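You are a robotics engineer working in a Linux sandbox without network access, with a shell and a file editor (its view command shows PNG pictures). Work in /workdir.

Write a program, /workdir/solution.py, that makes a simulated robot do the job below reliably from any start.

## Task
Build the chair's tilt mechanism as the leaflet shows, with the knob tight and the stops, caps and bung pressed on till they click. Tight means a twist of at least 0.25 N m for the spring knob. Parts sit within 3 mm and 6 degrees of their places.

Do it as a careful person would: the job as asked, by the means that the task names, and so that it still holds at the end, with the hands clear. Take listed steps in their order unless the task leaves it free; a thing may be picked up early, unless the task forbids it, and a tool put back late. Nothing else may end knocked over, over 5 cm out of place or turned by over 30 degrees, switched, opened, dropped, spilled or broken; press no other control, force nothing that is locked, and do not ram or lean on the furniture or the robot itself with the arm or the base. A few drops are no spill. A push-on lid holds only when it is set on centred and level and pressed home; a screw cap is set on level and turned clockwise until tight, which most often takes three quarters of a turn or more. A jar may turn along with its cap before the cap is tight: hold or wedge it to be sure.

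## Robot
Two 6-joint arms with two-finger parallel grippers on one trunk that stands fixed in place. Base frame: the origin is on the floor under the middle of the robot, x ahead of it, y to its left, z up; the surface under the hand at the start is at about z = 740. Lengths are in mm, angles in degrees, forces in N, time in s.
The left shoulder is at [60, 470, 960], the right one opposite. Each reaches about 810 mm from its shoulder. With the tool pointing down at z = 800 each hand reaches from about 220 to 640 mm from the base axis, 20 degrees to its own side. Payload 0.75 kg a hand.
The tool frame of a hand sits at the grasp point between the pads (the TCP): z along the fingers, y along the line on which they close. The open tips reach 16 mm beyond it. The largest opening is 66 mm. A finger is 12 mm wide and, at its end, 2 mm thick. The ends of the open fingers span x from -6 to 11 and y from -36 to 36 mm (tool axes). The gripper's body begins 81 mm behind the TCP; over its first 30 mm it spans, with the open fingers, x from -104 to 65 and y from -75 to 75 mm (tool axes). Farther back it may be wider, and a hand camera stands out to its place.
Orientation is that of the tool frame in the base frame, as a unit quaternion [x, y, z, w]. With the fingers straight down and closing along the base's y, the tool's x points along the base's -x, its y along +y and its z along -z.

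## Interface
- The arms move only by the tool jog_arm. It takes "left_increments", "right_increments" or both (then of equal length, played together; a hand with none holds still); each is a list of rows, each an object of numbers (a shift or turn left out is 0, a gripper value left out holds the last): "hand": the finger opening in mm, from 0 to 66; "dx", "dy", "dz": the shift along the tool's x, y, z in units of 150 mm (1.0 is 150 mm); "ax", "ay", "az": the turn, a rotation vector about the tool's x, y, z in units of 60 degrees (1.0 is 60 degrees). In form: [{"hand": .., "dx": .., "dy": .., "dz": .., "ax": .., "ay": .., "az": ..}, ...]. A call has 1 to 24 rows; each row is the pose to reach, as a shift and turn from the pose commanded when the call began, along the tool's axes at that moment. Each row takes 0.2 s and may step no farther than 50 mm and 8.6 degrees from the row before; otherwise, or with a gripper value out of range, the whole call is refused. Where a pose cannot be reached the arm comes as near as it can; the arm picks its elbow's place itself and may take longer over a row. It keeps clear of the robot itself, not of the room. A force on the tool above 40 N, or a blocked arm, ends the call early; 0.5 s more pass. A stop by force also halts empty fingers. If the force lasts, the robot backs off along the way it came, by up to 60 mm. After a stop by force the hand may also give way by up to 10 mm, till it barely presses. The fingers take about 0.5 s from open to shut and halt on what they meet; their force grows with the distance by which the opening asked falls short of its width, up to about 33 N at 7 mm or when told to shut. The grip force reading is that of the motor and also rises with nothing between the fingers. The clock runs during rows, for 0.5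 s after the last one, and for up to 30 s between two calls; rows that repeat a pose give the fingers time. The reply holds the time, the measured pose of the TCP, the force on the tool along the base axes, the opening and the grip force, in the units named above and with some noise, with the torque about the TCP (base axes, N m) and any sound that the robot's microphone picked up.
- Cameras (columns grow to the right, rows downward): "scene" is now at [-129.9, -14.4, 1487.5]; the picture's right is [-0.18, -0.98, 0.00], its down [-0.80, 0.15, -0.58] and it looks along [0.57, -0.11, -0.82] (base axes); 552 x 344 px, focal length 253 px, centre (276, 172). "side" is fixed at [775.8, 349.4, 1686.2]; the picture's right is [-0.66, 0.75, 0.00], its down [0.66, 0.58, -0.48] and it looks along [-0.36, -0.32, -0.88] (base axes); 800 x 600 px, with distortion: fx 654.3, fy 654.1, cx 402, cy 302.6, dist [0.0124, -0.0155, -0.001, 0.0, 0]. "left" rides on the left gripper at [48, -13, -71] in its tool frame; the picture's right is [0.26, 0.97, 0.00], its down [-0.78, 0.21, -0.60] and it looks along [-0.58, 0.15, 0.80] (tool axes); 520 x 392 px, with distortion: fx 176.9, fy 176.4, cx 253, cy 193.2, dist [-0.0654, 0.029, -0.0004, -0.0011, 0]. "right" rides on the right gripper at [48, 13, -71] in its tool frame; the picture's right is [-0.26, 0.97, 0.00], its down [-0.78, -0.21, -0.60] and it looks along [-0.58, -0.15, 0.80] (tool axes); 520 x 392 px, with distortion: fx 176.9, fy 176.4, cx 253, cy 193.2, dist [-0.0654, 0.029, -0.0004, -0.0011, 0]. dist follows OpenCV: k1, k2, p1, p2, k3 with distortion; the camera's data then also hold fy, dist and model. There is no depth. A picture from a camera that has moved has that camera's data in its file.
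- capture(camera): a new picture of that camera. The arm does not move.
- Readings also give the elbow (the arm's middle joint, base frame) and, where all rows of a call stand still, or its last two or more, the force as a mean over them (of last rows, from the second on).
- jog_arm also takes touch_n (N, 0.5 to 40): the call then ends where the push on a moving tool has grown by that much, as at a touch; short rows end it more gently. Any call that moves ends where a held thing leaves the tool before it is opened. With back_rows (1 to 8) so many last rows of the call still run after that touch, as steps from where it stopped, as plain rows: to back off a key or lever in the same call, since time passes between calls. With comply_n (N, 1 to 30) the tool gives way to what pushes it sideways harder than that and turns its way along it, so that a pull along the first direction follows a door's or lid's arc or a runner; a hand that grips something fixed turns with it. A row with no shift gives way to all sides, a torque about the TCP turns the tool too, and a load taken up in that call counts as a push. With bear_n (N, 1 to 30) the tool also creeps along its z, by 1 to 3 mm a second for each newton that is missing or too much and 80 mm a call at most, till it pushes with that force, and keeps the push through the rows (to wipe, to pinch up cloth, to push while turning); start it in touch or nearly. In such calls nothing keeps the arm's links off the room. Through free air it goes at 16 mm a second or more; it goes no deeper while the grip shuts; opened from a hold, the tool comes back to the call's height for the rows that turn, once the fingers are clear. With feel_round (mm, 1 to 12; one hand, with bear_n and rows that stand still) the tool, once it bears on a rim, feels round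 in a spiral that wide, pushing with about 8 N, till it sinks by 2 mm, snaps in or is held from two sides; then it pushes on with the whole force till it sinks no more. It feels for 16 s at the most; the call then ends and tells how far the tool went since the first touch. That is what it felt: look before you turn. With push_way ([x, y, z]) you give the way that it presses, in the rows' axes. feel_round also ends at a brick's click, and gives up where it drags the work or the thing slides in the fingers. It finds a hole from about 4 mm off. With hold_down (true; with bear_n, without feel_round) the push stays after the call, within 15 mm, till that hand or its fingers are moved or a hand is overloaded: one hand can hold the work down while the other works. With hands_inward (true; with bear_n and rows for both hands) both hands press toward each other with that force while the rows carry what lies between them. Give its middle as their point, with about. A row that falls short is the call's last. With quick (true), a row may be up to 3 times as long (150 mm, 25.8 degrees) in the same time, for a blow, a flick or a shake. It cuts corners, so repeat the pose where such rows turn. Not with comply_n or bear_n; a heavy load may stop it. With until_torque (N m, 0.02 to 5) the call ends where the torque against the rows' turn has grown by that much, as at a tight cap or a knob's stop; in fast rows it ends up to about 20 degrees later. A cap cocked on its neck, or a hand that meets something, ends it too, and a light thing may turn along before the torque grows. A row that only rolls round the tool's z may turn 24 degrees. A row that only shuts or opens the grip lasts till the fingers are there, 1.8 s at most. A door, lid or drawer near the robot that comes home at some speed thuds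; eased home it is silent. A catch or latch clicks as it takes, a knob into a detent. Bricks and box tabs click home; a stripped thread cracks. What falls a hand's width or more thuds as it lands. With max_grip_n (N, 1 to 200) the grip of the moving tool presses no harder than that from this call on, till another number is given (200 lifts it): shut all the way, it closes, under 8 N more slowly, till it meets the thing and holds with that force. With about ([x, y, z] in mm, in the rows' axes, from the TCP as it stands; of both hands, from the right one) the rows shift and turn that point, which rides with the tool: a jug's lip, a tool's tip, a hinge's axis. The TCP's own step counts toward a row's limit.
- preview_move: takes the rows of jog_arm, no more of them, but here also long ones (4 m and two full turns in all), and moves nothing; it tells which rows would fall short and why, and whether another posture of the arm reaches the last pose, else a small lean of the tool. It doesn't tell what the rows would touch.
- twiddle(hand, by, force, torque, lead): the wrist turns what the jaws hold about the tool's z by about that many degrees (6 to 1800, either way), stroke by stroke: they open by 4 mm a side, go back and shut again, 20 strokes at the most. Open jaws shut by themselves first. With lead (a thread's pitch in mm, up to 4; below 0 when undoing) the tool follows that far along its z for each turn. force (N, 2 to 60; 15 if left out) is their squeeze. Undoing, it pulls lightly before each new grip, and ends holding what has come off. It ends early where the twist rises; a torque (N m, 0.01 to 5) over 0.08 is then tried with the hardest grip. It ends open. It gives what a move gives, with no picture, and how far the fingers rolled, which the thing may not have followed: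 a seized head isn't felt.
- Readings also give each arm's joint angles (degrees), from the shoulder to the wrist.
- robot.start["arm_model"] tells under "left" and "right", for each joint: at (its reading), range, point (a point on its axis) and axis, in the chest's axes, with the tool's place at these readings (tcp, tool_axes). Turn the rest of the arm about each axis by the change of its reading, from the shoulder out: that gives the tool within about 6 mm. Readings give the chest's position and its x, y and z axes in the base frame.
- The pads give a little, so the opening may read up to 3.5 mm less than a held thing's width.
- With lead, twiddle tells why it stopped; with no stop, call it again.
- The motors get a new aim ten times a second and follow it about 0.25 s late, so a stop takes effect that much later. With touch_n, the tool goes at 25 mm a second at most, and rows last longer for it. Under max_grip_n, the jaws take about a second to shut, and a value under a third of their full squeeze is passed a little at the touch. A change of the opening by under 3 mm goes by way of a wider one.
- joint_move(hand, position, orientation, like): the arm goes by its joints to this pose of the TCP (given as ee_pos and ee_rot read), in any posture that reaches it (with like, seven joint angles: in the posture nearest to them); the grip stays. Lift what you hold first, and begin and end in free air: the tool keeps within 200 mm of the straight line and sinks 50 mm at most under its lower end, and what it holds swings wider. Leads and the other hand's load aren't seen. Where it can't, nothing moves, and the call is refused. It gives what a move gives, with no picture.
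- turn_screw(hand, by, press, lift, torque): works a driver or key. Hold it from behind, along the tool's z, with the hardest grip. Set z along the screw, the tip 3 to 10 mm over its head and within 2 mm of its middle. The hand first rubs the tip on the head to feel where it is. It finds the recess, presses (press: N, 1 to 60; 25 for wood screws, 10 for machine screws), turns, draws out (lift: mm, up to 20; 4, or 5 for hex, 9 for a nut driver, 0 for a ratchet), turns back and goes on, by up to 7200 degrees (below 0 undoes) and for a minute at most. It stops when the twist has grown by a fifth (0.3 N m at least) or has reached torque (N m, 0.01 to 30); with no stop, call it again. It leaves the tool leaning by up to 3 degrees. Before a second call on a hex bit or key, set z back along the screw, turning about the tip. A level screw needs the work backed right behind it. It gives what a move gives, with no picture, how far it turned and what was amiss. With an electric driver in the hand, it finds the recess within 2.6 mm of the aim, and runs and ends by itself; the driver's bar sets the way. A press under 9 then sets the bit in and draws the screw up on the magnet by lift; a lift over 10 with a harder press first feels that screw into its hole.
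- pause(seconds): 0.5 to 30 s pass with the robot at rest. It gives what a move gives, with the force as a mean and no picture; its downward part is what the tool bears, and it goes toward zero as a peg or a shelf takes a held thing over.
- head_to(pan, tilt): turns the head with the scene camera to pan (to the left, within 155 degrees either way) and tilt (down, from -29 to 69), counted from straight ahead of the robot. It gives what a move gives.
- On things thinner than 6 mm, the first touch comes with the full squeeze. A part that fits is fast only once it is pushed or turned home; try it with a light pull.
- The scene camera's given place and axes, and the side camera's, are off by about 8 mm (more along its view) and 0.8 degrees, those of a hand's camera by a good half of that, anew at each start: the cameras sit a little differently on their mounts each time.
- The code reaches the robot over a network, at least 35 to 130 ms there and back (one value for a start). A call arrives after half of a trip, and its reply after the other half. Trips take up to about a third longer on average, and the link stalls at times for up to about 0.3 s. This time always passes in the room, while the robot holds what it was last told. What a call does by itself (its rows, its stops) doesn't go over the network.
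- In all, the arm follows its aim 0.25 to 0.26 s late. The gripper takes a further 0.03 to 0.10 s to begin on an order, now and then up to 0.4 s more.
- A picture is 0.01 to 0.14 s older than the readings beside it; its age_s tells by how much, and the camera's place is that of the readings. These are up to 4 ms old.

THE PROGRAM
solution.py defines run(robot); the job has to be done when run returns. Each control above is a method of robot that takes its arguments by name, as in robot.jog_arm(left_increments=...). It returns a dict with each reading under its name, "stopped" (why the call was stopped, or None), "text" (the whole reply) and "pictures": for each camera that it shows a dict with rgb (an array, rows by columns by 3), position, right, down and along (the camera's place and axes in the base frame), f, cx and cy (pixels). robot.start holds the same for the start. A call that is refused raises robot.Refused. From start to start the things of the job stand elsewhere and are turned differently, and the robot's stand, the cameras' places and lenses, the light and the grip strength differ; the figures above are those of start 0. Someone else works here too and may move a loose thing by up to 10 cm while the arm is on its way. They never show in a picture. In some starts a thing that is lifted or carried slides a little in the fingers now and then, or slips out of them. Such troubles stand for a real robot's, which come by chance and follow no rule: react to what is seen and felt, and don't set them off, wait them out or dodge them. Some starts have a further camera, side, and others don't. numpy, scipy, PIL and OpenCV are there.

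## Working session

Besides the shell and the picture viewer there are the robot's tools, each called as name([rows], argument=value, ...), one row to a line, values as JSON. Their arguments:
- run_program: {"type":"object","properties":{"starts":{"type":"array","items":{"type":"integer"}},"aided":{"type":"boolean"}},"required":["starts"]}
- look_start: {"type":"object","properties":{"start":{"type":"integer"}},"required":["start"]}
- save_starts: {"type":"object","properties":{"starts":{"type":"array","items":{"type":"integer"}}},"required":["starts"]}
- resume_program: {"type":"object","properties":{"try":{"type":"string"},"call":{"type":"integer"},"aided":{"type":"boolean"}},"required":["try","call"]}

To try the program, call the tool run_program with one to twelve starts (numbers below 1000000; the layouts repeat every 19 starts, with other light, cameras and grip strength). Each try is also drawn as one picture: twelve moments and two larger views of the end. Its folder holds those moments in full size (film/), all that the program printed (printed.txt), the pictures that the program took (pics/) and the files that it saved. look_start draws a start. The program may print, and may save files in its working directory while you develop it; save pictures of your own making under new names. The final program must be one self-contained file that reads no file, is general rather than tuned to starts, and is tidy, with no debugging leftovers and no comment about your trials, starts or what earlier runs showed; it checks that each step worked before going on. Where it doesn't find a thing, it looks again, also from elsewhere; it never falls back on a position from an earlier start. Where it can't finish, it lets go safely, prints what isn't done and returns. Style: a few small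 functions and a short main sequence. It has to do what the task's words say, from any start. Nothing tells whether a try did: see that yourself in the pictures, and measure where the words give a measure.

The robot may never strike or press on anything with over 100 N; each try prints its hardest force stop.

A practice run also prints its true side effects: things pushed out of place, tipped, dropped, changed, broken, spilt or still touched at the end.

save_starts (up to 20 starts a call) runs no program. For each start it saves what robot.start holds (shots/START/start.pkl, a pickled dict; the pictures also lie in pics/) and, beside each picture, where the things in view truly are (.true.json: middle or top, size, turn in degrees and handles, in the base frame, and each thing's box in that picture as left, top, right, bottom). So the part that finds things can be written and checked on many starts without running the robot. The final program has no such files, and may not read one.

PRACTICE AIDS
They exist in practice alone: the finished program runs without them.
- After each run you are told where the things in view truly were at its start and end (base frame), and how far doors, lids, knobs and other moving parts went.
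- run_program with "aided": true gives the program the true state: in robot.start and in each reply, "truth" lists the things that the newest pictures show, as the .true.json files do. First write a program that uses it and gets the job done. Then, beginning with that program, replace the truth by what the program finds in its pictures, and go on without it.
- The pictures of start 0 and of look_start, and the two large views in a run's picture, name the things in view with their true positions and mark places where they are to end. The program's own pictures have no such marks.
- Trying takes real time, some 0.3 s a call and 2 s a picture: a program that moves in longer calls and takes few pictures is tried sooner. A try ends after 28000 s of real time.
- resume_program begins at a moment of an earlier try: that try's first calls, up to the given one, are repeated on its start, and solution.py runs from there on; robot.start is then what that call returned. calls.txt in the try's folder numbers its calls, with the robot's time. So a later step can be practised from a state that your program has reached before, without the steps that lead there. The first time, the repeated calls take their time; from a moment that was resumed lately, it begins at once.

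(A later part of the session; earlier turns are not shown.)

```bash
cd /workdir; cat lib/parts.py lib/arm.py
```

```text
from edge import *

TABLE, TRAY, CRADLE = 740.0, 752.0, 776.0
PEGS = [(-19, -72, 0), (19, -72, 0), (12, 90, 0)]
PIVOT, STUD = np.array([0, -10, 30.0]), np.array([0, 46, 0.0])


def plate_model():
    solids = [box((-75, 75), (-110, 110), (0, 4), "dark"), Rod(4.8, 4, 58, "veil", STUD),
              Rod(5, 58, 91, "steel", STUD), Rod((5, 4), 91, 92, "steel", STUD)]
    solids += [Rod(4, 0, 4, None, (x, y, 0)) for x in (-60, 60) for y in (-95, 95)]
    solids += [Rod(2.5, 11.5, 11.8, "steel", peg) for peg in PEGS]
    for x in (-1, 1):
        solids += [box((31.3 * x, 45.1 * x), (-26, 6), (4, 19), "dark"),
                   Rod(16, 31.3 * x, 45.1 * x, "dark", PIVOT, X), Rod(8.3, 31.3 * x, 45.1 * x, None, PIVOT, X)]
    return solids


def rocker_model():
    return [box((-30, 30), (-76, -12.4), (-14, 14), "steel"), box((-26, 26), (-12.4, 110), (-14, -7), "steel"),
            Rod(13.8, -30, 30, "steel", axis=X), Rod(18, 14, 36, "steel", (0, -51, 0)),
            Rod(14, 14, 36, None, (0, -51, 0)), Rod(5.8, -14, -7, None, (0, 56, 0)),
            box((-30, 30), (-56, -48), (-4, 4), None), Rod(5.2, -30, 30, None, axis=X)]


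def cap_model(radius, height, bore, paint):
    return [Rod((radius - 0.7, radius), 0, 0.7, paint), Rod(radius, 0.7, height - 0.9, paint),
            Rod((radius, radius - 0.9), height - 0.9, height, paint), Rod(bore, 0, height - 4, None)]


def finger_model(side, paint):
    wedge = [(x, y, 16) for x in (8.5, -1.6) for y in (0, 0.3)] + grid((19.9, -17.4), (3.9, 21.4), (-36,)).tolist()
    root = [(x, y, z) for y in (4, 24.5) for x, z in ((20, -36), (-17.4, -36), (27, -56), (21, -80), (-22, -80), (-22, -52))]
    return [Block(np.multiply(wedge, (1, side, 1)), paint), Block(np.multiply(root, (1, side, 1)), "veil"),
            Rod(13.5, 4.5 * side, 24.5 * side, "veil", (14.8, 0, -51.2), Y)]


MODELS = {
    "plate": plate_model(),
    "rocker": rocker_model(),
    "stop": cap_model(8.6, 12, 2.6, "yellow"),
    "bush": [Rod((7.1, 7.85), 0, 1, "white"), Rod(7.85, 1, 14, "white"), Rod(11.85, 14, 22, "white"), Rod(5.2, 0, 22, None)],
    "pin": [Rod((3.4, 4.9), 0, 3, "brass"), Rod(4.9, 3, 122, "brass"), Rod(9.55, 122, 137, "brass")],
    "pin cap": cap_model(10.1, 18, 5.2, "red"),
    "lever": [Rod((2.6, 3.6), 0, 2, "steel"), Rod(3.6, 2, 152, "steel"), Rod(6.5, 73, 77, "steel"),
              box((-6, 6), (-15.3, 15.3), (151, 198), "dark")],
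    "lever cap": cap_model(8.1, 18, 3.8, "blue"),
    "seat": [Rod(18.4, 0, 6.5, "brass"), Rod(10.2, 6.5, 12, "brass"), Rod(5.5, 0, 12, None)],
    "spring": [Rod(15.5, 0, 44, "green"), Rod(11.9, 0, 44, None)],
    "washer": [Rod(18.2, 0, 5, "white"), Rod(5.8, 0, 5, None)],
    "knob": [Rod(20, 0, 14, "dark"), Rod(23.6, 14, 31, "dark"), Rod((23.6, 21.6), 31, 33, "dark")],
    "bung": [Rod(13.7, 0, 13, "orange"), Rod(18, 13, 25, "orange")],
}
FINGERS = {side: finger_model(side, "veil") for side in (-1, 1)}


def shell(low, high, step):
    """Points on the walls between two level rectangles, each given as (x from, x to, y from, y to, z)."""
    points = []
    for x0, x1, y0, y1, z in np.linspace(low, high, int(abs(high[4] - low[4]) / step) + 2):
        xs, ys = (np.linspace(a, b, int(abs(b - a) / step) + 2) for a, b in ((x0, x1), (y0, y1)))
        points += [grid(xs, (y0, y1), (z,)), grid((x0, x1), ys, (z,))]
    return np.unique(np.vstack(points), axis=0)


FINGER_SHELL = np.vstack([shell((-1.6, 8.5, 0, 2, 16), (-17.4, 20, 3.9, 21.4, -36), 4),
                          shell((-22, 28, 4, 24.5, -42), (-22, 28, 4, 24.5, -80), 7)])
BODY_SHELL = np.vstack([shell((-35, 35, -75, 75, -81), (-35, 35, -75, 75, -150), 14),
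                        shell((-104, -35, -25, 25, -103), (-104, -35, -25, 25, -150), 14),
                        shell((30, 66, -35, 35, -66), (30, 66, -35, 35, -110), 12)])


def hand_model(opening):
    fingers = [Block(s.corners + side * opening / 2 * Y, "veil") for side in (-1, 1) for s in FINGERS[side][:2]]
    return fingers + [box((-35, 35), (-75, 75), (-210, -81), "veil"), box((-104, -35), (-25, 25), (-150, -103), "veil"),
                      box((30, 66), (-35, 35), (-110, -66), "veil")]


def hand_shell(opening):
    finger = FINGER_SHELL + Y * opening / 2
    return np.vstack([finger, finger * (1, -1, 1), BODY_SHELL])


class Kind:
    """How a part is handled. It goes in along its -z, with the end at its origin first.

    spot: where the pads take it; width: its width there; beyond: how far the tips pass that spot;
    entry: how far from its place it first meets the work; lean: the best angle between tool and part;
    spins: the turns about its z that leave it the same, if it is not round.
    """

    def __init__(self, spot, width, beyond, entry, lean, spins=None):
        self.spot, self.width, self.beyond, self.entry = np.array(spot, float), width, beyond, entry
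        self.lean, self.spins = lean, spins


KINDS = {
    "stop": Kind((0, 0, 8), 17, 4.5, 8, 15),
    "rocker": Kind((0, -51, 27), 36, 9, 76, 15, (0,)),
    "bush": Kind((0, 0, 21), 23.7, 4, 13.5, -55),
    "pin": Kind((0, 0, 80), 10, 5, 122, -50),
    "pin cap": Kind((0, 0, 13), 20, 3, 15, -55),
    "lever": Kind((0, 0, 55), 7, 5, 74.5, -50, (0, 180)),
    "lever cap": Kind((0, 0, 13), 16, 2, 14.5, -55),
    "seat": Kind((0, 0, 4.5), 37, 3, 69, 15),
    "spring": Kind((0, 0, 30), 31, 10, 62.5, 15),
    "washer": Kind((0, 0, 3), 36.4, 3.5, 18.5, 15),
    "knob": Kind((0, 0, 24), 47, 9, 14, 0),
    "bung": Kind((0, 0, 20), 36, 4.5, 13, 15),
}


def sideways(x, y, side):
    return pose((x, y, PIVOT[2]), frame(side * X, Z))


STEPS = [("stop", pose(np.add(peg, 4 * Z))) for peg in PEGS] + [
    ("rocker", pose(PIVOT)),
    ("bush", sideways(31.1, PIVOT[1], 1)),
    ("bush", sideways(-31.1, PIVOT[1], -1)),
    ("pin", sideways(-69, PIVOT[1], 1)),
    ("pin cap", sideways(-53.1, PIVOT[1], -1)),
    ("lever", sideways(44.5, -62, -1)),
    ("lever cap", sideways(30, -62, 1)),
    ("seat", pose(STUD + 23 * Z)),
    ("spring", pose(STUD + 29.5 * Z)),
    ("washer", pose(STUD + 73.5 * Z)),
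    ("knob", pose(STUD + 78.5 * Z)),
    ("bung", pose(PIVOT + (0, -51, 23))),
]
from parts import *
from scipy.optimize import least_squares

JOINTS = [0, 1, 3, 4, 5, 6]
PLAY = np.array([0.26, 0.68, 0.42, 0.1, 0.1, 0.2])
SAFE = 910.0
SAG = np.array([0, 0.55, 0, 0, 0, 0])
STIFFNESS = np.array([78, 190, 212, 44, 66, 25.0])


class Trouble(Exception):
    """Something did not go as planned."""


def gap_between(A, B):
    """Shift and turn from A to B along the base axes."""
    return np.r_[B[:3, 3] - A[:3, 3], Rotation.from_matrix(B[:3, :3] @ A[:3, :3].T).as_rotvec(degrees=True)]


def between(A, B, share):
    d = gap_between(A, B) * share
    return pose(A[:3, 3] + d[:3], to_pose(d)[:3, :3] @ A[:3, :3])


class Chain:
    """An arm's kinematics; joint angles are in degrees."""

    def __init__(self, start, hand):
        model, chest = start["arm_model"][hand], np.array(start["chest position"])
        self.at, self.range = np.array(model["at"])[JOINTS], np.array(model["range"])[JOINTS]
        self.points, self.axes = np.array(model["point"])[JOINTS] + chest, unit(np.array(model["axis"])[JOINTS])
        self.tool = pose(model["tcp"] + chest, Rotation.from_matrix(np.transpose(model["tool_axes"])).as_matrix())

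    def place(self, q):
        """The tool's pose, and how it changes with each joint."""
        turns = Rotation.from_rotvec(self.axes * (q - self.at)[:, None], degrees=True).as_matrix()
        R, p, axes, points = np.eye(3), np.zeros(3), np.zeros((6, 3)), np.zeros((6, 3))
        for k, (step, axis, point) in enumerate(zip(turns, self.axes, self.points)):
            axes[k], points[k] = R @ axis, R @ point + p
            R, p = R @ step, p + R @ (point - step @ point)
        T = pose(p, R) @ self.tool
        return T, np.vstack([np.radians(np.cross(axes, T[:3, 3] - points)).T, axes.T])

    def solve(self, T, q):
        """The joint angles near q that give the pose T, or None."""
        q = np.array(q, float)
        for _ in range(30):
            now, J = self.place(q)
            miss = gap_between(now, T)
            if np.abs(miss).max() < 0.005:
                inside = np.all((q > self.range[:, 0] + 3) & (q < self.range[:, 1] - 3))
                return q if inside else None
            step = np.linalg.solve(J.T @ J + 1e-4 * np.eye(6), J.T @ miss)
            q += step * min(1, 25 / np.abs(step).max())
        return None

    def posture(self, T):
        """Joint angles for the pose T with the elbow up and the wrist bent down, or None."""
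        upper, fore, hand = (np.linalg.norm(b - a) for a, b in ((self.points[1], self.points[2]),
                             (self.points[2], self.points[4]), (self.points[4], self.tool[:3, 3])))
        wrist = T[:3, 3] - hand * T[:3, 2] - self.points[1]
        far = np.linalg.norm(wrist)
        if not 150 < far < upper + fore - 5:
            return None
        slope = np.degrees(np.arccos(wrist[2] / far))
        lift = np.degrees(np.arccos((upper ** 2 + far ** 2 - fore ** 2) / (2 * upper * far)))
        drop = np.degrees(np.arccos((fore ** 2 + far ** 2 - upper ** 2) / (2 * fore * far)))
        shoulder = slope - lift - np.degrees(np.arccos(unit(self.points[2] - self.points[1])[2])) + self.at[1]
        q = np.array([np.degrees(np.arctan2(wrist[1], wrist[0])) * self.axes[0, 2], shoulder, slope + drop - shoulder, 0, 0, 0])
        straight, J = self.place(q)
        F = frame(J[3:, 3], np.cross(J[3:, 4], J[3:, 3]))
        q[3:] = Rotation.from_matrix(F.T @ T[:3, :3] @ straight[:3, :3].T @ F).as_euler("ZYZ", degrees=True)
        q[5] *= np.sign(J[3:, 3] @ J[3:, 5])
        return self.solve(T, q) if q[4] > 12 and abs(q[3]) < 135 else None


def tool_axes(heading, pitch):
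    """Fingers that close level, the camera's side toward the heading, and the tips swung that way by pitch."""
    return turn(Z, heading) @ turn(Y, -pitch) @ np.diag([1.0, -1, -1])


class Arm:
    """One arm with its hand camera. Poses are true ones, as far as the readings' errors are known."""

    def __init__(self, robot, hand):
        self.robot, self.hand, self.side = robot, hand, 1 if hand == "left" else -1
        self.chain = Chain(robot.start, hand)
        self.read(robot.start)
        self.mount = inv(self.chain.place(self.q)[0]) @ View(robot.start["pictures"][hand]).place
        self.aim, self.error = self.q + SAG, np.zeros(9)

    def read(self, reply):
        self.reply, self.gap = reply, reply[self.hand + "_finger_gap"]
        q = np.array(reply[self.hand + "_joint angles"])[JOINTS]
        told = pose(reply[self.hand + "_ee_pos"], Rotation.from_quat(reply[self.hand + "_ee_rot"]).as_matrix())
        now, J = self.chain.place(q)
        self.q = q + np.linalg.solve(J.T @ J + 0.3 * np.eye(6), J.T @ gap_between(now, told))

    def true(self, q=None, error=None):
        q, error = self.q if q is None else q, self.error if error is None else error
        return pose(error[6:]) @ self.chain.place(q + error[:6])[0]

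    def solve(self, T, near=None):
        q = self.chain.solve(pose(-self.error[6:]) @ T, (self.q if near is None else near) + self.error[:6])
        return None if q is None else q - self.error[:6]

    def posture(self, T):
        q = self.chain.posture(pose(-self.error[6:]) @ T)
        return None if q is None else q - self.error[:6]

    def jog(self, aims, grip=None, **options):
        """Commands these joint angles, one row each, and tells whether all rows ran."""
        back = inv(self.chain.place(self.aim)[0])
        rows = [to_vector(back @ self.chain.place(q)[0]) / (150, 150, 150, 60, 60, 60) for q in aims]
        rows = [dict(zip(("dx", "dy", "dz", "ax", "ay", "az"), map(float, row))) for row in rows]
        if grip is not None:
            rows[0]["hand"] = float(grip)
        self.read(self.robot.jog_arm(**{self.hand + "_increments": rows}, **options))
        self.aim = np.array(aims[-1])
        return not self.reply["stopped"]

    def follow(self, path, grip=None, trust=0.7, **options):
        """Runs along joint angles, leading each joint by its friction, and learns from where it ends."""
        aims, last, lead = [], self.q, self.aim - self.q - SAG
        for q in path:
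            moves = np.clip((np.abs(q - last) - 0.02) / 0.06, 0, 1)
            lead = moves * np.sign(q - last) * PLAY + (1 - moves) * np.clip(lead, -PLAY, PLAY)
            aims.append(q + SAG + lead)
            last = q
        aims = self.subdivide([self.aim] + aims)
        for k in range(0, len(aims), 20):
            rows = aims[k:k + 20]
            if not self.jog(rows + rows[-1:] * (k + 20 >= len(aims)), grip, **options):
                self.aim = self.q + SAG
                return False
        self.aim = self.aim + trust * (self.q - path[-1])
        return True

    def subdivide(self, aims):
        out = []
        for a, b in zip(aims, aims[1:]):
            d = gap_between(self.chain.place(a)[0], self.chain.place(b)[0])
            n = int(max(np.linalg.norm(d[:3]) / 44, np.linalg.norm(d[3:]) / 7.6, np.abs(b - a).max() / 12)) + 1
            out += [a + (b - a) * (k + 1) / n for k in range(n)]
        return out

    def line(self, T, step=30.0, start=None):
        """Joint angles along the straight way to T, or None."""
        q = self.q if start is None else start
        A, path = self.true(q), []
        d = gap_between(A, T)
        n = int(max(np.linalg.norm(d[:3]) / step, np.linalg.norm(d[3:]) / 6)) + 1
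        for k in range(n):
            q, last = self.solve(between(A, T, (k + 1) / n), q), q
            if q is None or np.abs(q - last).max() > 45:
                return None
            path.append(q)
        return path

    def move(self, T, grip=None, within=None, step=30.0, **options):
        """Goes straight to T through free air, and corrects until it is within so many mm."""
        for _ in range(5):
            path = self.line(T, step)
            if path is None:
                raise Trouble("a pose is out of reach")
            if not self.follow(path, grip, **options):
                raise Trouble("the %s arm was stopped" % self.hand)
            if within is None or np.linalg.norm(gap_between(self.true(), T) * (1, 1, 1, 0.5, 0.5, 0.5)) < within:
                break

    def travel(self, T, grip=None, height=SAFE):
        """Goes up, over by its joints, and down to T."""
        end = self.posture(T)
        if end is None:
            raise Trouble("a pose is out of reach")
        rise, sink = self.climb(self.q, height), self.climb(end, height)
        over = np.linspace(rise[-1], sink[-1], int(np.abs(rise[-1] - sink[-1]).max() / 6) + 2)[1:]
        for q in over[:-1]:
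            while self.true(q)[2, 3] < height - 15:
                q[1] -= 1
        if not self.follow(rise[1:] + list(over) + sink[-2::-1], grip):
            raise Trouble("the %s arm was stopped" % self.hand)

    def climb(self, q, height):
        """Joint angles from q up to a height: straight as far as the arm reaches, then by the shoulder."""
        path = [q]
        while self.true(path[-1])[2, 3] < height - 1:
            T = self.true(path[-1])
            q = self.solve(pose(Z * min(30, height - T[2, 3])) @ T, path[-1])
            smooth = q is not None and np.abs(q - path[-1]).max() < 20
            path.append(q if smooth else path[-1] - (0, 2.5, 0, 0, 0, 0))
        return path

    def push(self, force, q, at=(0, 0, 10), way=None, steps=3):
        """Leans the soft joints beyond the angles q so far that a point of the tool pushes with this force.

        Each joint is also led by its friction, for a move along the way.
        """
        T, J = self.chain.place(q)
        levers = np.degrees(J[:3]) + np.cross(J[3:].T, T[:3, :3] @ at).T
        lean = np.degrees(levers.T @ force / 1000 / STIFFNESS)
        rates = np.linalg.solve(J.T @ J + 1e-3 * np.eye(6), J[:3].T @ unit(force if way is None else way))
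        aim = q + SAG + lean + PLAY * np.clip(rates / 0.015, -1, 1)
        if not self.jog(self.subdivide(list(np.linspace(self.aim, aim, steps + 1))) + [aim]):
            self.aim = self.q + SAG
            raise Trouble("the %s arm was stopped" % self.hand)

    def relax(self):
        self.push(np.zeros(3), self.q, steps=2)

    def grip(self, opening, **options):
        self.jog([self.aim], opening, **options)

    def look(self):
        """A picture, with the joint angles and the opening that go with it."""
        view = View(self.robot.capture(camera=self.hand)["pictures"][self.hand])
        view.q, view.gap = self.q, self.gap
        return view

    def camera(self, view):
        return self.true(view.q) @ self.mount

    def fingers(self, view):
        return [(FINGERS[s], inv(self.mount) @ pose(Y * s * view.gap / 2)) for s in (-1, 1)]

    def fit_mount(self, views):
        """Finds how the camera sits on the hand from the outlines of the fingers."""
        fingers = {s: finger_model(s, "finger") for s in (-1, 1)}
        shifts, score = grid(*[np.arange(-13.5, 14, 1.5)] * 3), 0
        for view in views[:3]:
            for s in (-1, 1):
                T = inv(self.mount) @ pose(Y * s * view.gap / 2)
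                moves = np.tile(T, (len(shifts), 1, 1))
                moves[:, :3, 3] -= shifts @ T[:3, :3].T
                score = score + scan(view, (fingers[s], T), [], moves, 2.5)
        first, nominal = shifts[np.argmax(score)], self.mount

        def mount(x):
            return pose(x[:3]) @ nominal @ to_pose(np.r_[0, 0, 0, x[3:]])

        def finger(view, s):
            return lambda x: inv(mount(x)) @ pose(Y * s * view.gap / 2)

        scenes = [(v, fingers[s], finger(v, s), lambda x, v=v, s=s: [(FINGERS[-s], finger(v, -s)(x))])
                  for v in views for s in (-1, 1)]
        x, _, counts = fit(scenes, (8, 8, 8, 0.3, 0.3, 0.3), (5, 3, 2, 2), np.r_[first, 0, 0, 0], 1.5)
        self.mount = mount(x)
        return x, np.sum(counts, axis=0)
```

```bash
cd /workdir; cat lib/world.py lib/plan.py lib/hands.py
```

```text
from arm import *


def flat(x, y, yaw, z=TABLE):
    return pose((x, y, z), turn(Z, yaw))


def yaw_of(T):
    return np.degrees(np.arctan2(T[1, 0], T[0, 0]))


def viewpoint(arm, spot, heading, pitch, distance):
    """The tool pose from which the camera has the spot ahead of the fingers."""
    R = tool_axes(heading, pitch)
    return pose(spot - R @ (arm.mount[:3, 3] + Z * distance), R)


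def outward(arm, spot):
    d = spot - arm.chain.points[1]
    return np.degrees(np.arctan2(d[1], d[0]))


def lock_plate(arm, view, guess, doubt, bodies=()):
    """The plate's pose in the camera, from a guess in the room that may be some mm off."""
    T, others = inv(arm.camera(view)) @ guess, arm.fingers(view) + list(bodies)
    if doubt > 3:
        steps = np.arange(-doubt, doubt + 0.1, 3.0)
        moves = np.array([T @ flat(*g, 0) for g in grid(steps, steps, steps[np.abs(steps) < 13] / 2)])
        T = moves[np.argmax(scan(view, (MODELS["plate"], T), others, moves, 4, 6))]
    spread, reaches = ((10, 10, 10, 3, 3, 3), (16, 10, 6, 4, 3, 2)) if doubt > 3 else ((2, 2, 2, 0.7, 0.7, 0.7), (8, 5, 3, 2))
    x, cover, (count,) = fit([(view, MODELS["plate"], lambda x: T @ to_pose(x), lambda x: others)], spread, reaches)
    return T @ to_pose(x), count, np.sqrt(np.diag(cover))


def fit_errors(arms, sights, plate):
    """Finds the errors of both arms' readings from their sights of the plate; returns its pose."""
    def misses(x):
        at = flat(*x[18:])
        out = [to_vector(inv(seen) @ inv(arm.true(q, x[9 * arms.index(arm):][:9]) @ arm.mount) @ at) * (1, 1, 1, 3, 3, 3)
               for arm, q, seen in sights]
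        return np.r_[np.ravel(out), x[:18] / np.tile((1, 1, 1, 4, 4, 4, 8, 8, 8), 2)]

    found = least_squares(misses, np.r_[arms[0].error, arms[1].error, plate[:2, 3], yaw_of(plate)], loss="soft_l1")
    for k, arm in enumerate(arms):
        arm.error = found.x[9 * k:][:9]
    return flat(*found.x[18:]), found.fun[:-18].reshape(-1, 6)


def park(arm, grip=None):
    arm.travel(pose((360, 400 * arm.side, 960), tool_axes(-120 * arm.side, 0)), grip)
from world import *

GROUND = ([box((0, 1200), (-900, 900), (TABLE - 30, TABLE), "")], np.eye(4))


class Part:
    def __init__(self, name, place):
        self.name, self.place = name, place


def grasp(name, spin, lean):
    """The tool's pose in the part's frame."""
    kind = KINDS[name]
    return pose(kind.spot, tool_axes(spin, lean)) @ pose((-3.3, 0, kind.beyond - 16))


def strain(arm, T):
    """How awkward a pose is for the arm; infinite if it is out of reach."""
    q = arm.posture(T)
    if q is None:
        return np.inf
    return np.sum(np.maximum((30 - q[4], abs(q[3]) - 70, abs(q[5]) - 150, 50 - q[2], q[1] - 56), 0) / (12, 30, 12, 10, 2))


def crowding(T, opening, bodies):
    """How near the hand comes to the bodies; infinite if it meets one."""
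    points = apply(T, hand_shell(opening))
    gaps = np.array([clearance(points, body) for body in bodies])
    return np.inf if gaps.min() < -0.5 else np.sum(6 * np.exp(-gaps / 3.5))


def ways_to_hold(arm, name, place, opening, bodies, clear_of, leans):
    """The cost of each (spin, lean) with which the arm can hold the part there and also at the clear place."""
    first = 0 if KINDS[name].spins or abs(place[2, 2]) > 0.995 else np.degrees(np.arctan2(place[2, 1], place[2, 0]))
    spins = (0, 180) if KINDS[name].spins else first + np.arange(0, 360, 15)
    ways = {}
    for spin in spins:
        for lean in leans:
            G = grasp(name, spin, lean)
            T = place @ G
            if T[2, 2] < -0.45 and abs(T[2, 1]) < 0.55:
                cost = 8 * abs(T[2, 1]) + strain(arm, T)
                if cost < np.inf:
                    cost += strain(arm, clear_of(T)) + crowding(T, opening, bodies)
                if cost < np.inf:
                    ways[spin, lean] = cost
    return ways


def plan_move(arm, part, goal, rise, here, there, leans=None):
    """The cheapest way to take the part and bring it to the goal: cost, grasp, goal; or None."""
    kind = KINDS[part.name]
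    leans = range(-180, 180, 5) if leans is None else leans
    picks = ways_to_hold(arm, part.name, part.place, kind.width + 12, here, lambda T: T @ pose(-45 * Z), leans)
    puts = ways_to_hold(arm, part.name, goal, kind.width + 8, there, lambda T: pose(rise * goal[:3, 2]) @ T,
                        {lean for _, lean in picks})
    plans = [(a + b + abs(lean - kind.lean) / 12, spin, lean, other - spin)
             for (spin, lean), a in picks.items() for (other, same), b in puts.items()
             if same == lean and (not kind.spins or (other - spin) % 360 in kind.spins)]
    if not plans:
        return None
    cost, spin, lean, twist = min(plans)
    return cost, grasp(part.name, spin, lean), goal @ pose(R=turn(Z, twist))
from plan import *
from dbg import *


class Bench:
    """What is known of the things on the table. Fitted parts have their places in the plate's frame."""

    def __init__(self, arms, plate):
        self.arms, self.plate, self.loose, self.fitted, self.trays = arms, plate, [], [], []

    def work(self):
        return [(MODELS["plate"], self.plate)] + [(MODELS[p.name], self.plate @ p.place) for p in self.fitted]

    def bodies(self, but=None):
        return self.work() + [(MODELS[p.name], p.place) for p in self.loose if p is not but]

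    def other(self, arm):
        return self.arms[arm is self.arms[0]]


def in_camera(arm, view, bodies):
    back = inv(arm.camera(view))
    return [(solids, back @ T) for solids, T in bodies]


def refine(arm, view, name, guess, about, spread, bodies, tries=None):
    """A part's pose from a guess whose spread is given along the axes of the pose 'about'."""
    C, others = inv(arm.camera(view)), arm.fingers(view) + in_camera(arm, view, bodies)

    def where(x):
        return C @ about @ to_pose(x) @ inv(about) @ guess

    first = np.zeros(6)
    if tries is not None:
        first = tries[np.argmax(scan(view, (MODELS[name], where(first)), others, np.array([where(x) for x in tries])))]
    x, cover, (count,) = fit([(view, MODELS[name], where, lambda x: others)], spread, (6, 4, 3, 2), first, 1.5, name == "rocker")
    say('   refine', name, x, count, fit.wider)
    return inv(C) @ where(x), count


def relock(bench, arm, view, doubt, held=()):
    """Finds the plate anew in a picture; it may be so many mm from where it was."""
    C, other = inv(arm.camera(view)), bench.other(arm)
    level = flat(*bench.plate[:2, 3], yaw_of(bench.plate))
    fixed = arm.fingers(view) + in_camera(arm, view, list(held) + [(hand_model(other.gap), other.true())])

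    def where(x):
        return C @ level @ to_pose(x)

    def others(x):
        return fixed + [(MODELS[p.name], where(x) @ p.place) for p in bench.fitted]

    steps = np.arange(-doubt, doubt + 0.1, 3.0)
    tries = grid(steps, steps, [0], [0], [0], steps / 2)
    first = tries[np.argmax(scan(view, (MODELS["plate"], where(np.zeros(6))), others(np.zeros(6)), np.array([where(x) for x in tries]), 3, 6))]
    x, cover, (count,) = fit([(view, MODELS["plate"], where, others)], (doubt, doubt, 1.3, 0.5, 0.5, doubt / 2), (8, 5, 3, 2, 2), first)
    say('   plate', x, count, np.sqrt(np.diag(cover)))
    bench.plate = level @ to_pose(x)
    return count


def noted(arm, view, items):
    C = inv(arm.camera(view))
    arm.robot.notes.append((arm.robot.n - 1, arm.hand, arm.mount, view.gap, [(n, C @ T) for n, T in items]))


def fingertip_pose(point, heading, pitch):
    return pose(point, tool_axes(heading, pitch)) @ pose((-3.3, 0, -16))


def brace(bench, arm, spots, busy):
    """Holds the plate down with shut fingers at one of the spots, clear of the other hand's poses."""
    bodies = [GROUND] + bench.bodies() + [(hand_model(50), T) for T in busy]

    def cost(spot, heading, pitch):
        T = fingertip_pose(apply(bench.plate, spot), heading, pitch)
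        c = strain(arm, T) + strain(arm, pose(50 * Z) @ T) + abs(pitch) / 10
        return c if c == np.inf else c + crowding(pose(5 * Z) @ T, 10, bodies)

    c, spot, heading, pitch = min((cost(s, h, p), s, h, p) for s in spots for h in range(0, 360, 30) for p in range(-30, 45, 15))
    say('brace', arm.hand, c, spot, heading, pitch)
    arm.travel(fingertip_pose(apply(bench.plate, spot) + 50 * Z, heading, pitch), 0)
    relock(bench, arm, arm.look(), 6)
    T = fingertip_pose(apply(bench.plate, spot), heading, pitch)
    arm.move(pose(10 * Z) @ T, within=2.5)
    arm.move(pose(-1.5 * Z) @ T, trust=0, step=4)
    arm.push(-16 * Z, arm.q, (3.3, 0, 16), steps=5)
    say('   braced', gap_between(T, arm.true()), arm.reply[arm.hand + '_ft_force'])


def unbrace(arm):
    arm.relax()
    arm.move(pose(50 * Z) @ arm.true(), step=15)


class Hold:
    """A part in a hand."""

    def __init__(self, bench, arm, name):
        self.bench, self.arm, self.name, self.kind, self.clicked = bench, arm, name, KINDS[name], False
        self.spot = self.kind.spot

    def close(self, place):
        """Shuts the fingers on the part, which they draw to their middle."""
        held = inv(self.arm.true()) @ place
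        spot = apply(held, self.spot) * (1, 0, 1)
        self.held = self.taken = pose(spot, frame(held[:3, 2] * (1, 0, 1), held[:3, 0])) @ pose(-self.spot)
        self.arm.grip(0)
        self.arm.jog([self.arm.aim] * 2)
        self.width = self.arm.gap

    def place(self):
        return self.arm.true() @ self.held

    def offset(self, seat):
        """Where the part is in the frame of its seat on the plate."""
        return to_vector(inv(self.bench.plate @ seat) @ self.place())

    def tool(self, seat, out, aside=(0, 0)):
        """The tool pose that has the part so far out of its seat."""
        return self.bench.plate @ seat @ pose((*aside, out)) @ inv(self.held)

    def sight(self, doubt):
        """Looks again at the part in the fingers and at the plate."""
        arm, bench = self.arm, self.bench
        view = arm.look()
        tool = arm.true(view.q)
        relock(bench, arm, view, doubt, [(MODELS[self.name], tool @ self.held)])
        about = pose(apply(tool @ self.taken, self.spot), tool[:3, :3])
        part, count = refine(arm, view, self.name, tool @ self.taken, about, (1.2, 0.5, 1.2, 0.5, 1.0, 0.5), bench.work())
        self.held = inv(tool) @ part
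        noted(arm, view, [(self.name, part), ('plate', bench.plate)] + [(p.name, bench.plate @ p.place) for p in bench.fitted])

    def note(self, label, seat):
        say('    ', label, self.offset(seat), self.arm.reply[self.arm.hand + '_ft_force'], [l[:60] for l in extra(self.arm.reply)], '#%d' % self.arm.robot.n)

    def urge(self, seat, step, force, aside, sway=(0, 0)):
        """Aims a step farther in from where the part is, and adds a push along the way in."""
        axes = (self.bench.plate @ seat)[:3, :3]
        q = self.arm.solve(self.tool(seat, self.offset(seat)[2] - step, np.add(aside, sway)))
        self.arm.push(-force * axes[:, 2], q, apply(self.held, self.spot), axes @ (*sway, -step))
        self.clicked |= "snap" in self.arm.reply["text"]
        self.note('urge %.1f %d' % (step, force), seat)
        return self.offset(seat)

    def line_up(self, seat, out, aside):
        """Comes up to a point this far out of the seat, each joint from one side, till it lands well."""
        arm = self.arm
        q = arm.solve(self.tool(seat, out, aside))
        back = arm.solve(self.tool(seat, out + 4, aside), q) - q
        back = np.sign(back) * np.maximum(np.abs(back), 0.3)
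        first = [arm.solve(self.tool(seat, out + 2, self.offset(seat)[:2]))]
        for _ in range(4):
            arm.follow(first + [q + back, q + back, q + back / 2, q])
            self.note('line up', seat)
            if np.linalg.norm((self.offset(seat)[:3] - (*aside, out)) * (1, 1, 0.5)) < 1:
                break
            first = []

    def drive(self, seat, to, limit, least=2):
        """Slides the part in to a depth; where it sticks, pushes harder and wiggles. Returns its track."""
        track, force, step, stuck = [self.offset(seat)], least, 2.5, 0
        line = track[0][:2]
        while track[-1][2] > to and force <= limit and not self.clicked:
            last = track[-1]
            sway = 1.2 * (stuck > 2) * turn(Z, 120 * stuck)[:2, 0]
            at = self.urge(seat, min(step, max(last[2] - to + 0.5, 1.5)), force, (last[:2] + line) / 2, sway)
            line = line + 0.3 * (at[:2] - line) * (force > 0)
            if last[2] - at[2] > max(0.6 * step, 1.2):
                force, step, stuck = max(force - 2, least), min(1.5 * step + 1, 8 if least else 2.5), 0
            elif last[2] - at[2] > 0.6:
                force, step, stuck = max(force, 2), 1.5, 0
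            else:
                force, step, stuck = force + (0.7 if 1 < stuck < 6 else 2), 1, stuck + 1
            track.append(at)
        return np.array(track)

    def enter(self, seat, edge, spread=1.3, tries=14):
        """Tries the likeliest spots till the part is past the rim that lies at this depth."""
        spots, ends, drift = grid(*[np.arange(-5, 5.1, 0.25)] * 2), [], np.zeros(2)
        for _ in range(tries):
            chance = np.exp(-0.5 * ((spots / spread) ** 2).sum(1))
            for end in ends:
                sunk = end[-1, 2] < max(e[-1, 2] for e in ends) - 0.8
                near = np.exp(-np.linalg.norm(spots[:, None] - end[-1 if sunk else 0:, :2], axis=2).min(1) ** 4)
                chance *= 1 + (2 if sunk else -0.85) * near
            goal = spots[np.argmax(cv2.GaussianBlur(chance.reshape(41, 41), (0, 0), 3))]
            self.line_up(seat, edge + 2.5, goal - drift)
            track = self.drive(seat, edge - 4.5, 6.5, 0)
            if self.clicked or (track[-1, 2] <= edge - 4.5 and np.linalg.norm(track[-1, :2]) < 5):
                return True
            ends.append(track[track[:, 2] < track[-1, 2] + 1])
            drift += 0.4 * np.clip(ends[-1][0, :2] - goal, -2, 2)
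        return False

    def shift_grip(self, spot):
        """Lets the rod lie in its hole and takes it again farther back."""
        arm = self.arm
        arm.relax()
        arm.grip(34)
        place = self.place()
        arm.move(pose(place[:3, :3] @ (spot - self.spot)) @ arm.true(), within=1.2, step=10)
        self.spot = spot
        self.close(place)

    def back_up(self, seat):
        """Keeps the part home while the other hand presses against it."""
        self.urge(seat, 0.5, 3, self.offset(seat)[:2])
        self.note('backed', seat)

    def let_go(self, back=45):
        self.arm.relax()
        self.arm.grip(min(self.width + 12, 66))
        self.arm.move(self.arm.true() @ pose(-back * Z), step=10)


def take(bench, arm, part, G):
    kind = KINDS[part.name]
    arm.travel(part.place @ G @ pose(-45 * Z), 66)
    view = arm.look()
    steps, lying = np.arange(-9, 9.1, 1.5), abs(part.place[2, 2]) < 0.9 or kind.spins
    tries = grid(steps, steps, [0], [0], [0], np.arange(-2, 3) * 2.0 if lying else [0])
    part.place, count = refine(arm, view, part.name, part.place, pose(apply(part.place, kind.spot)), (8, 8, 1, 0.3, 0.3, 4 if lying else 0.01), bench.bodies(part), tries)
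    noted(arm, view, [(part.name, part.place)])
    T = part.place @ G
    arm.move(T @ pose(-25 * Z), min(kind.width + 12, 66), 2)
    arm.move(T @ pose(-10 * Z), within=2)
    arm.move(T, within=1.5, step=5)
    say('grasp', part.name, 'off', to_vector(inv(T) @ arm.true()))
    hold = Hold(bench, arm, part.name)
    hold.close(part.place)
    gap = arm.gap
    arm.move(pose(35 * Z) @ arm.true(), step=10)
    say('   gap', gap, arm.gap, extra(arm.reply))
    bench.loose.remove(part)
    return hold


def offer(hold, seat):
    entry = hold.kind.entry
    hold.arm.travel(hold.tool(seat, entry + 12))
    hold.sight(6)
    hold.line_up(seat, entry + 5, (0, 0))
    hold.sight(3)
    hold.note('offered', seat)
```

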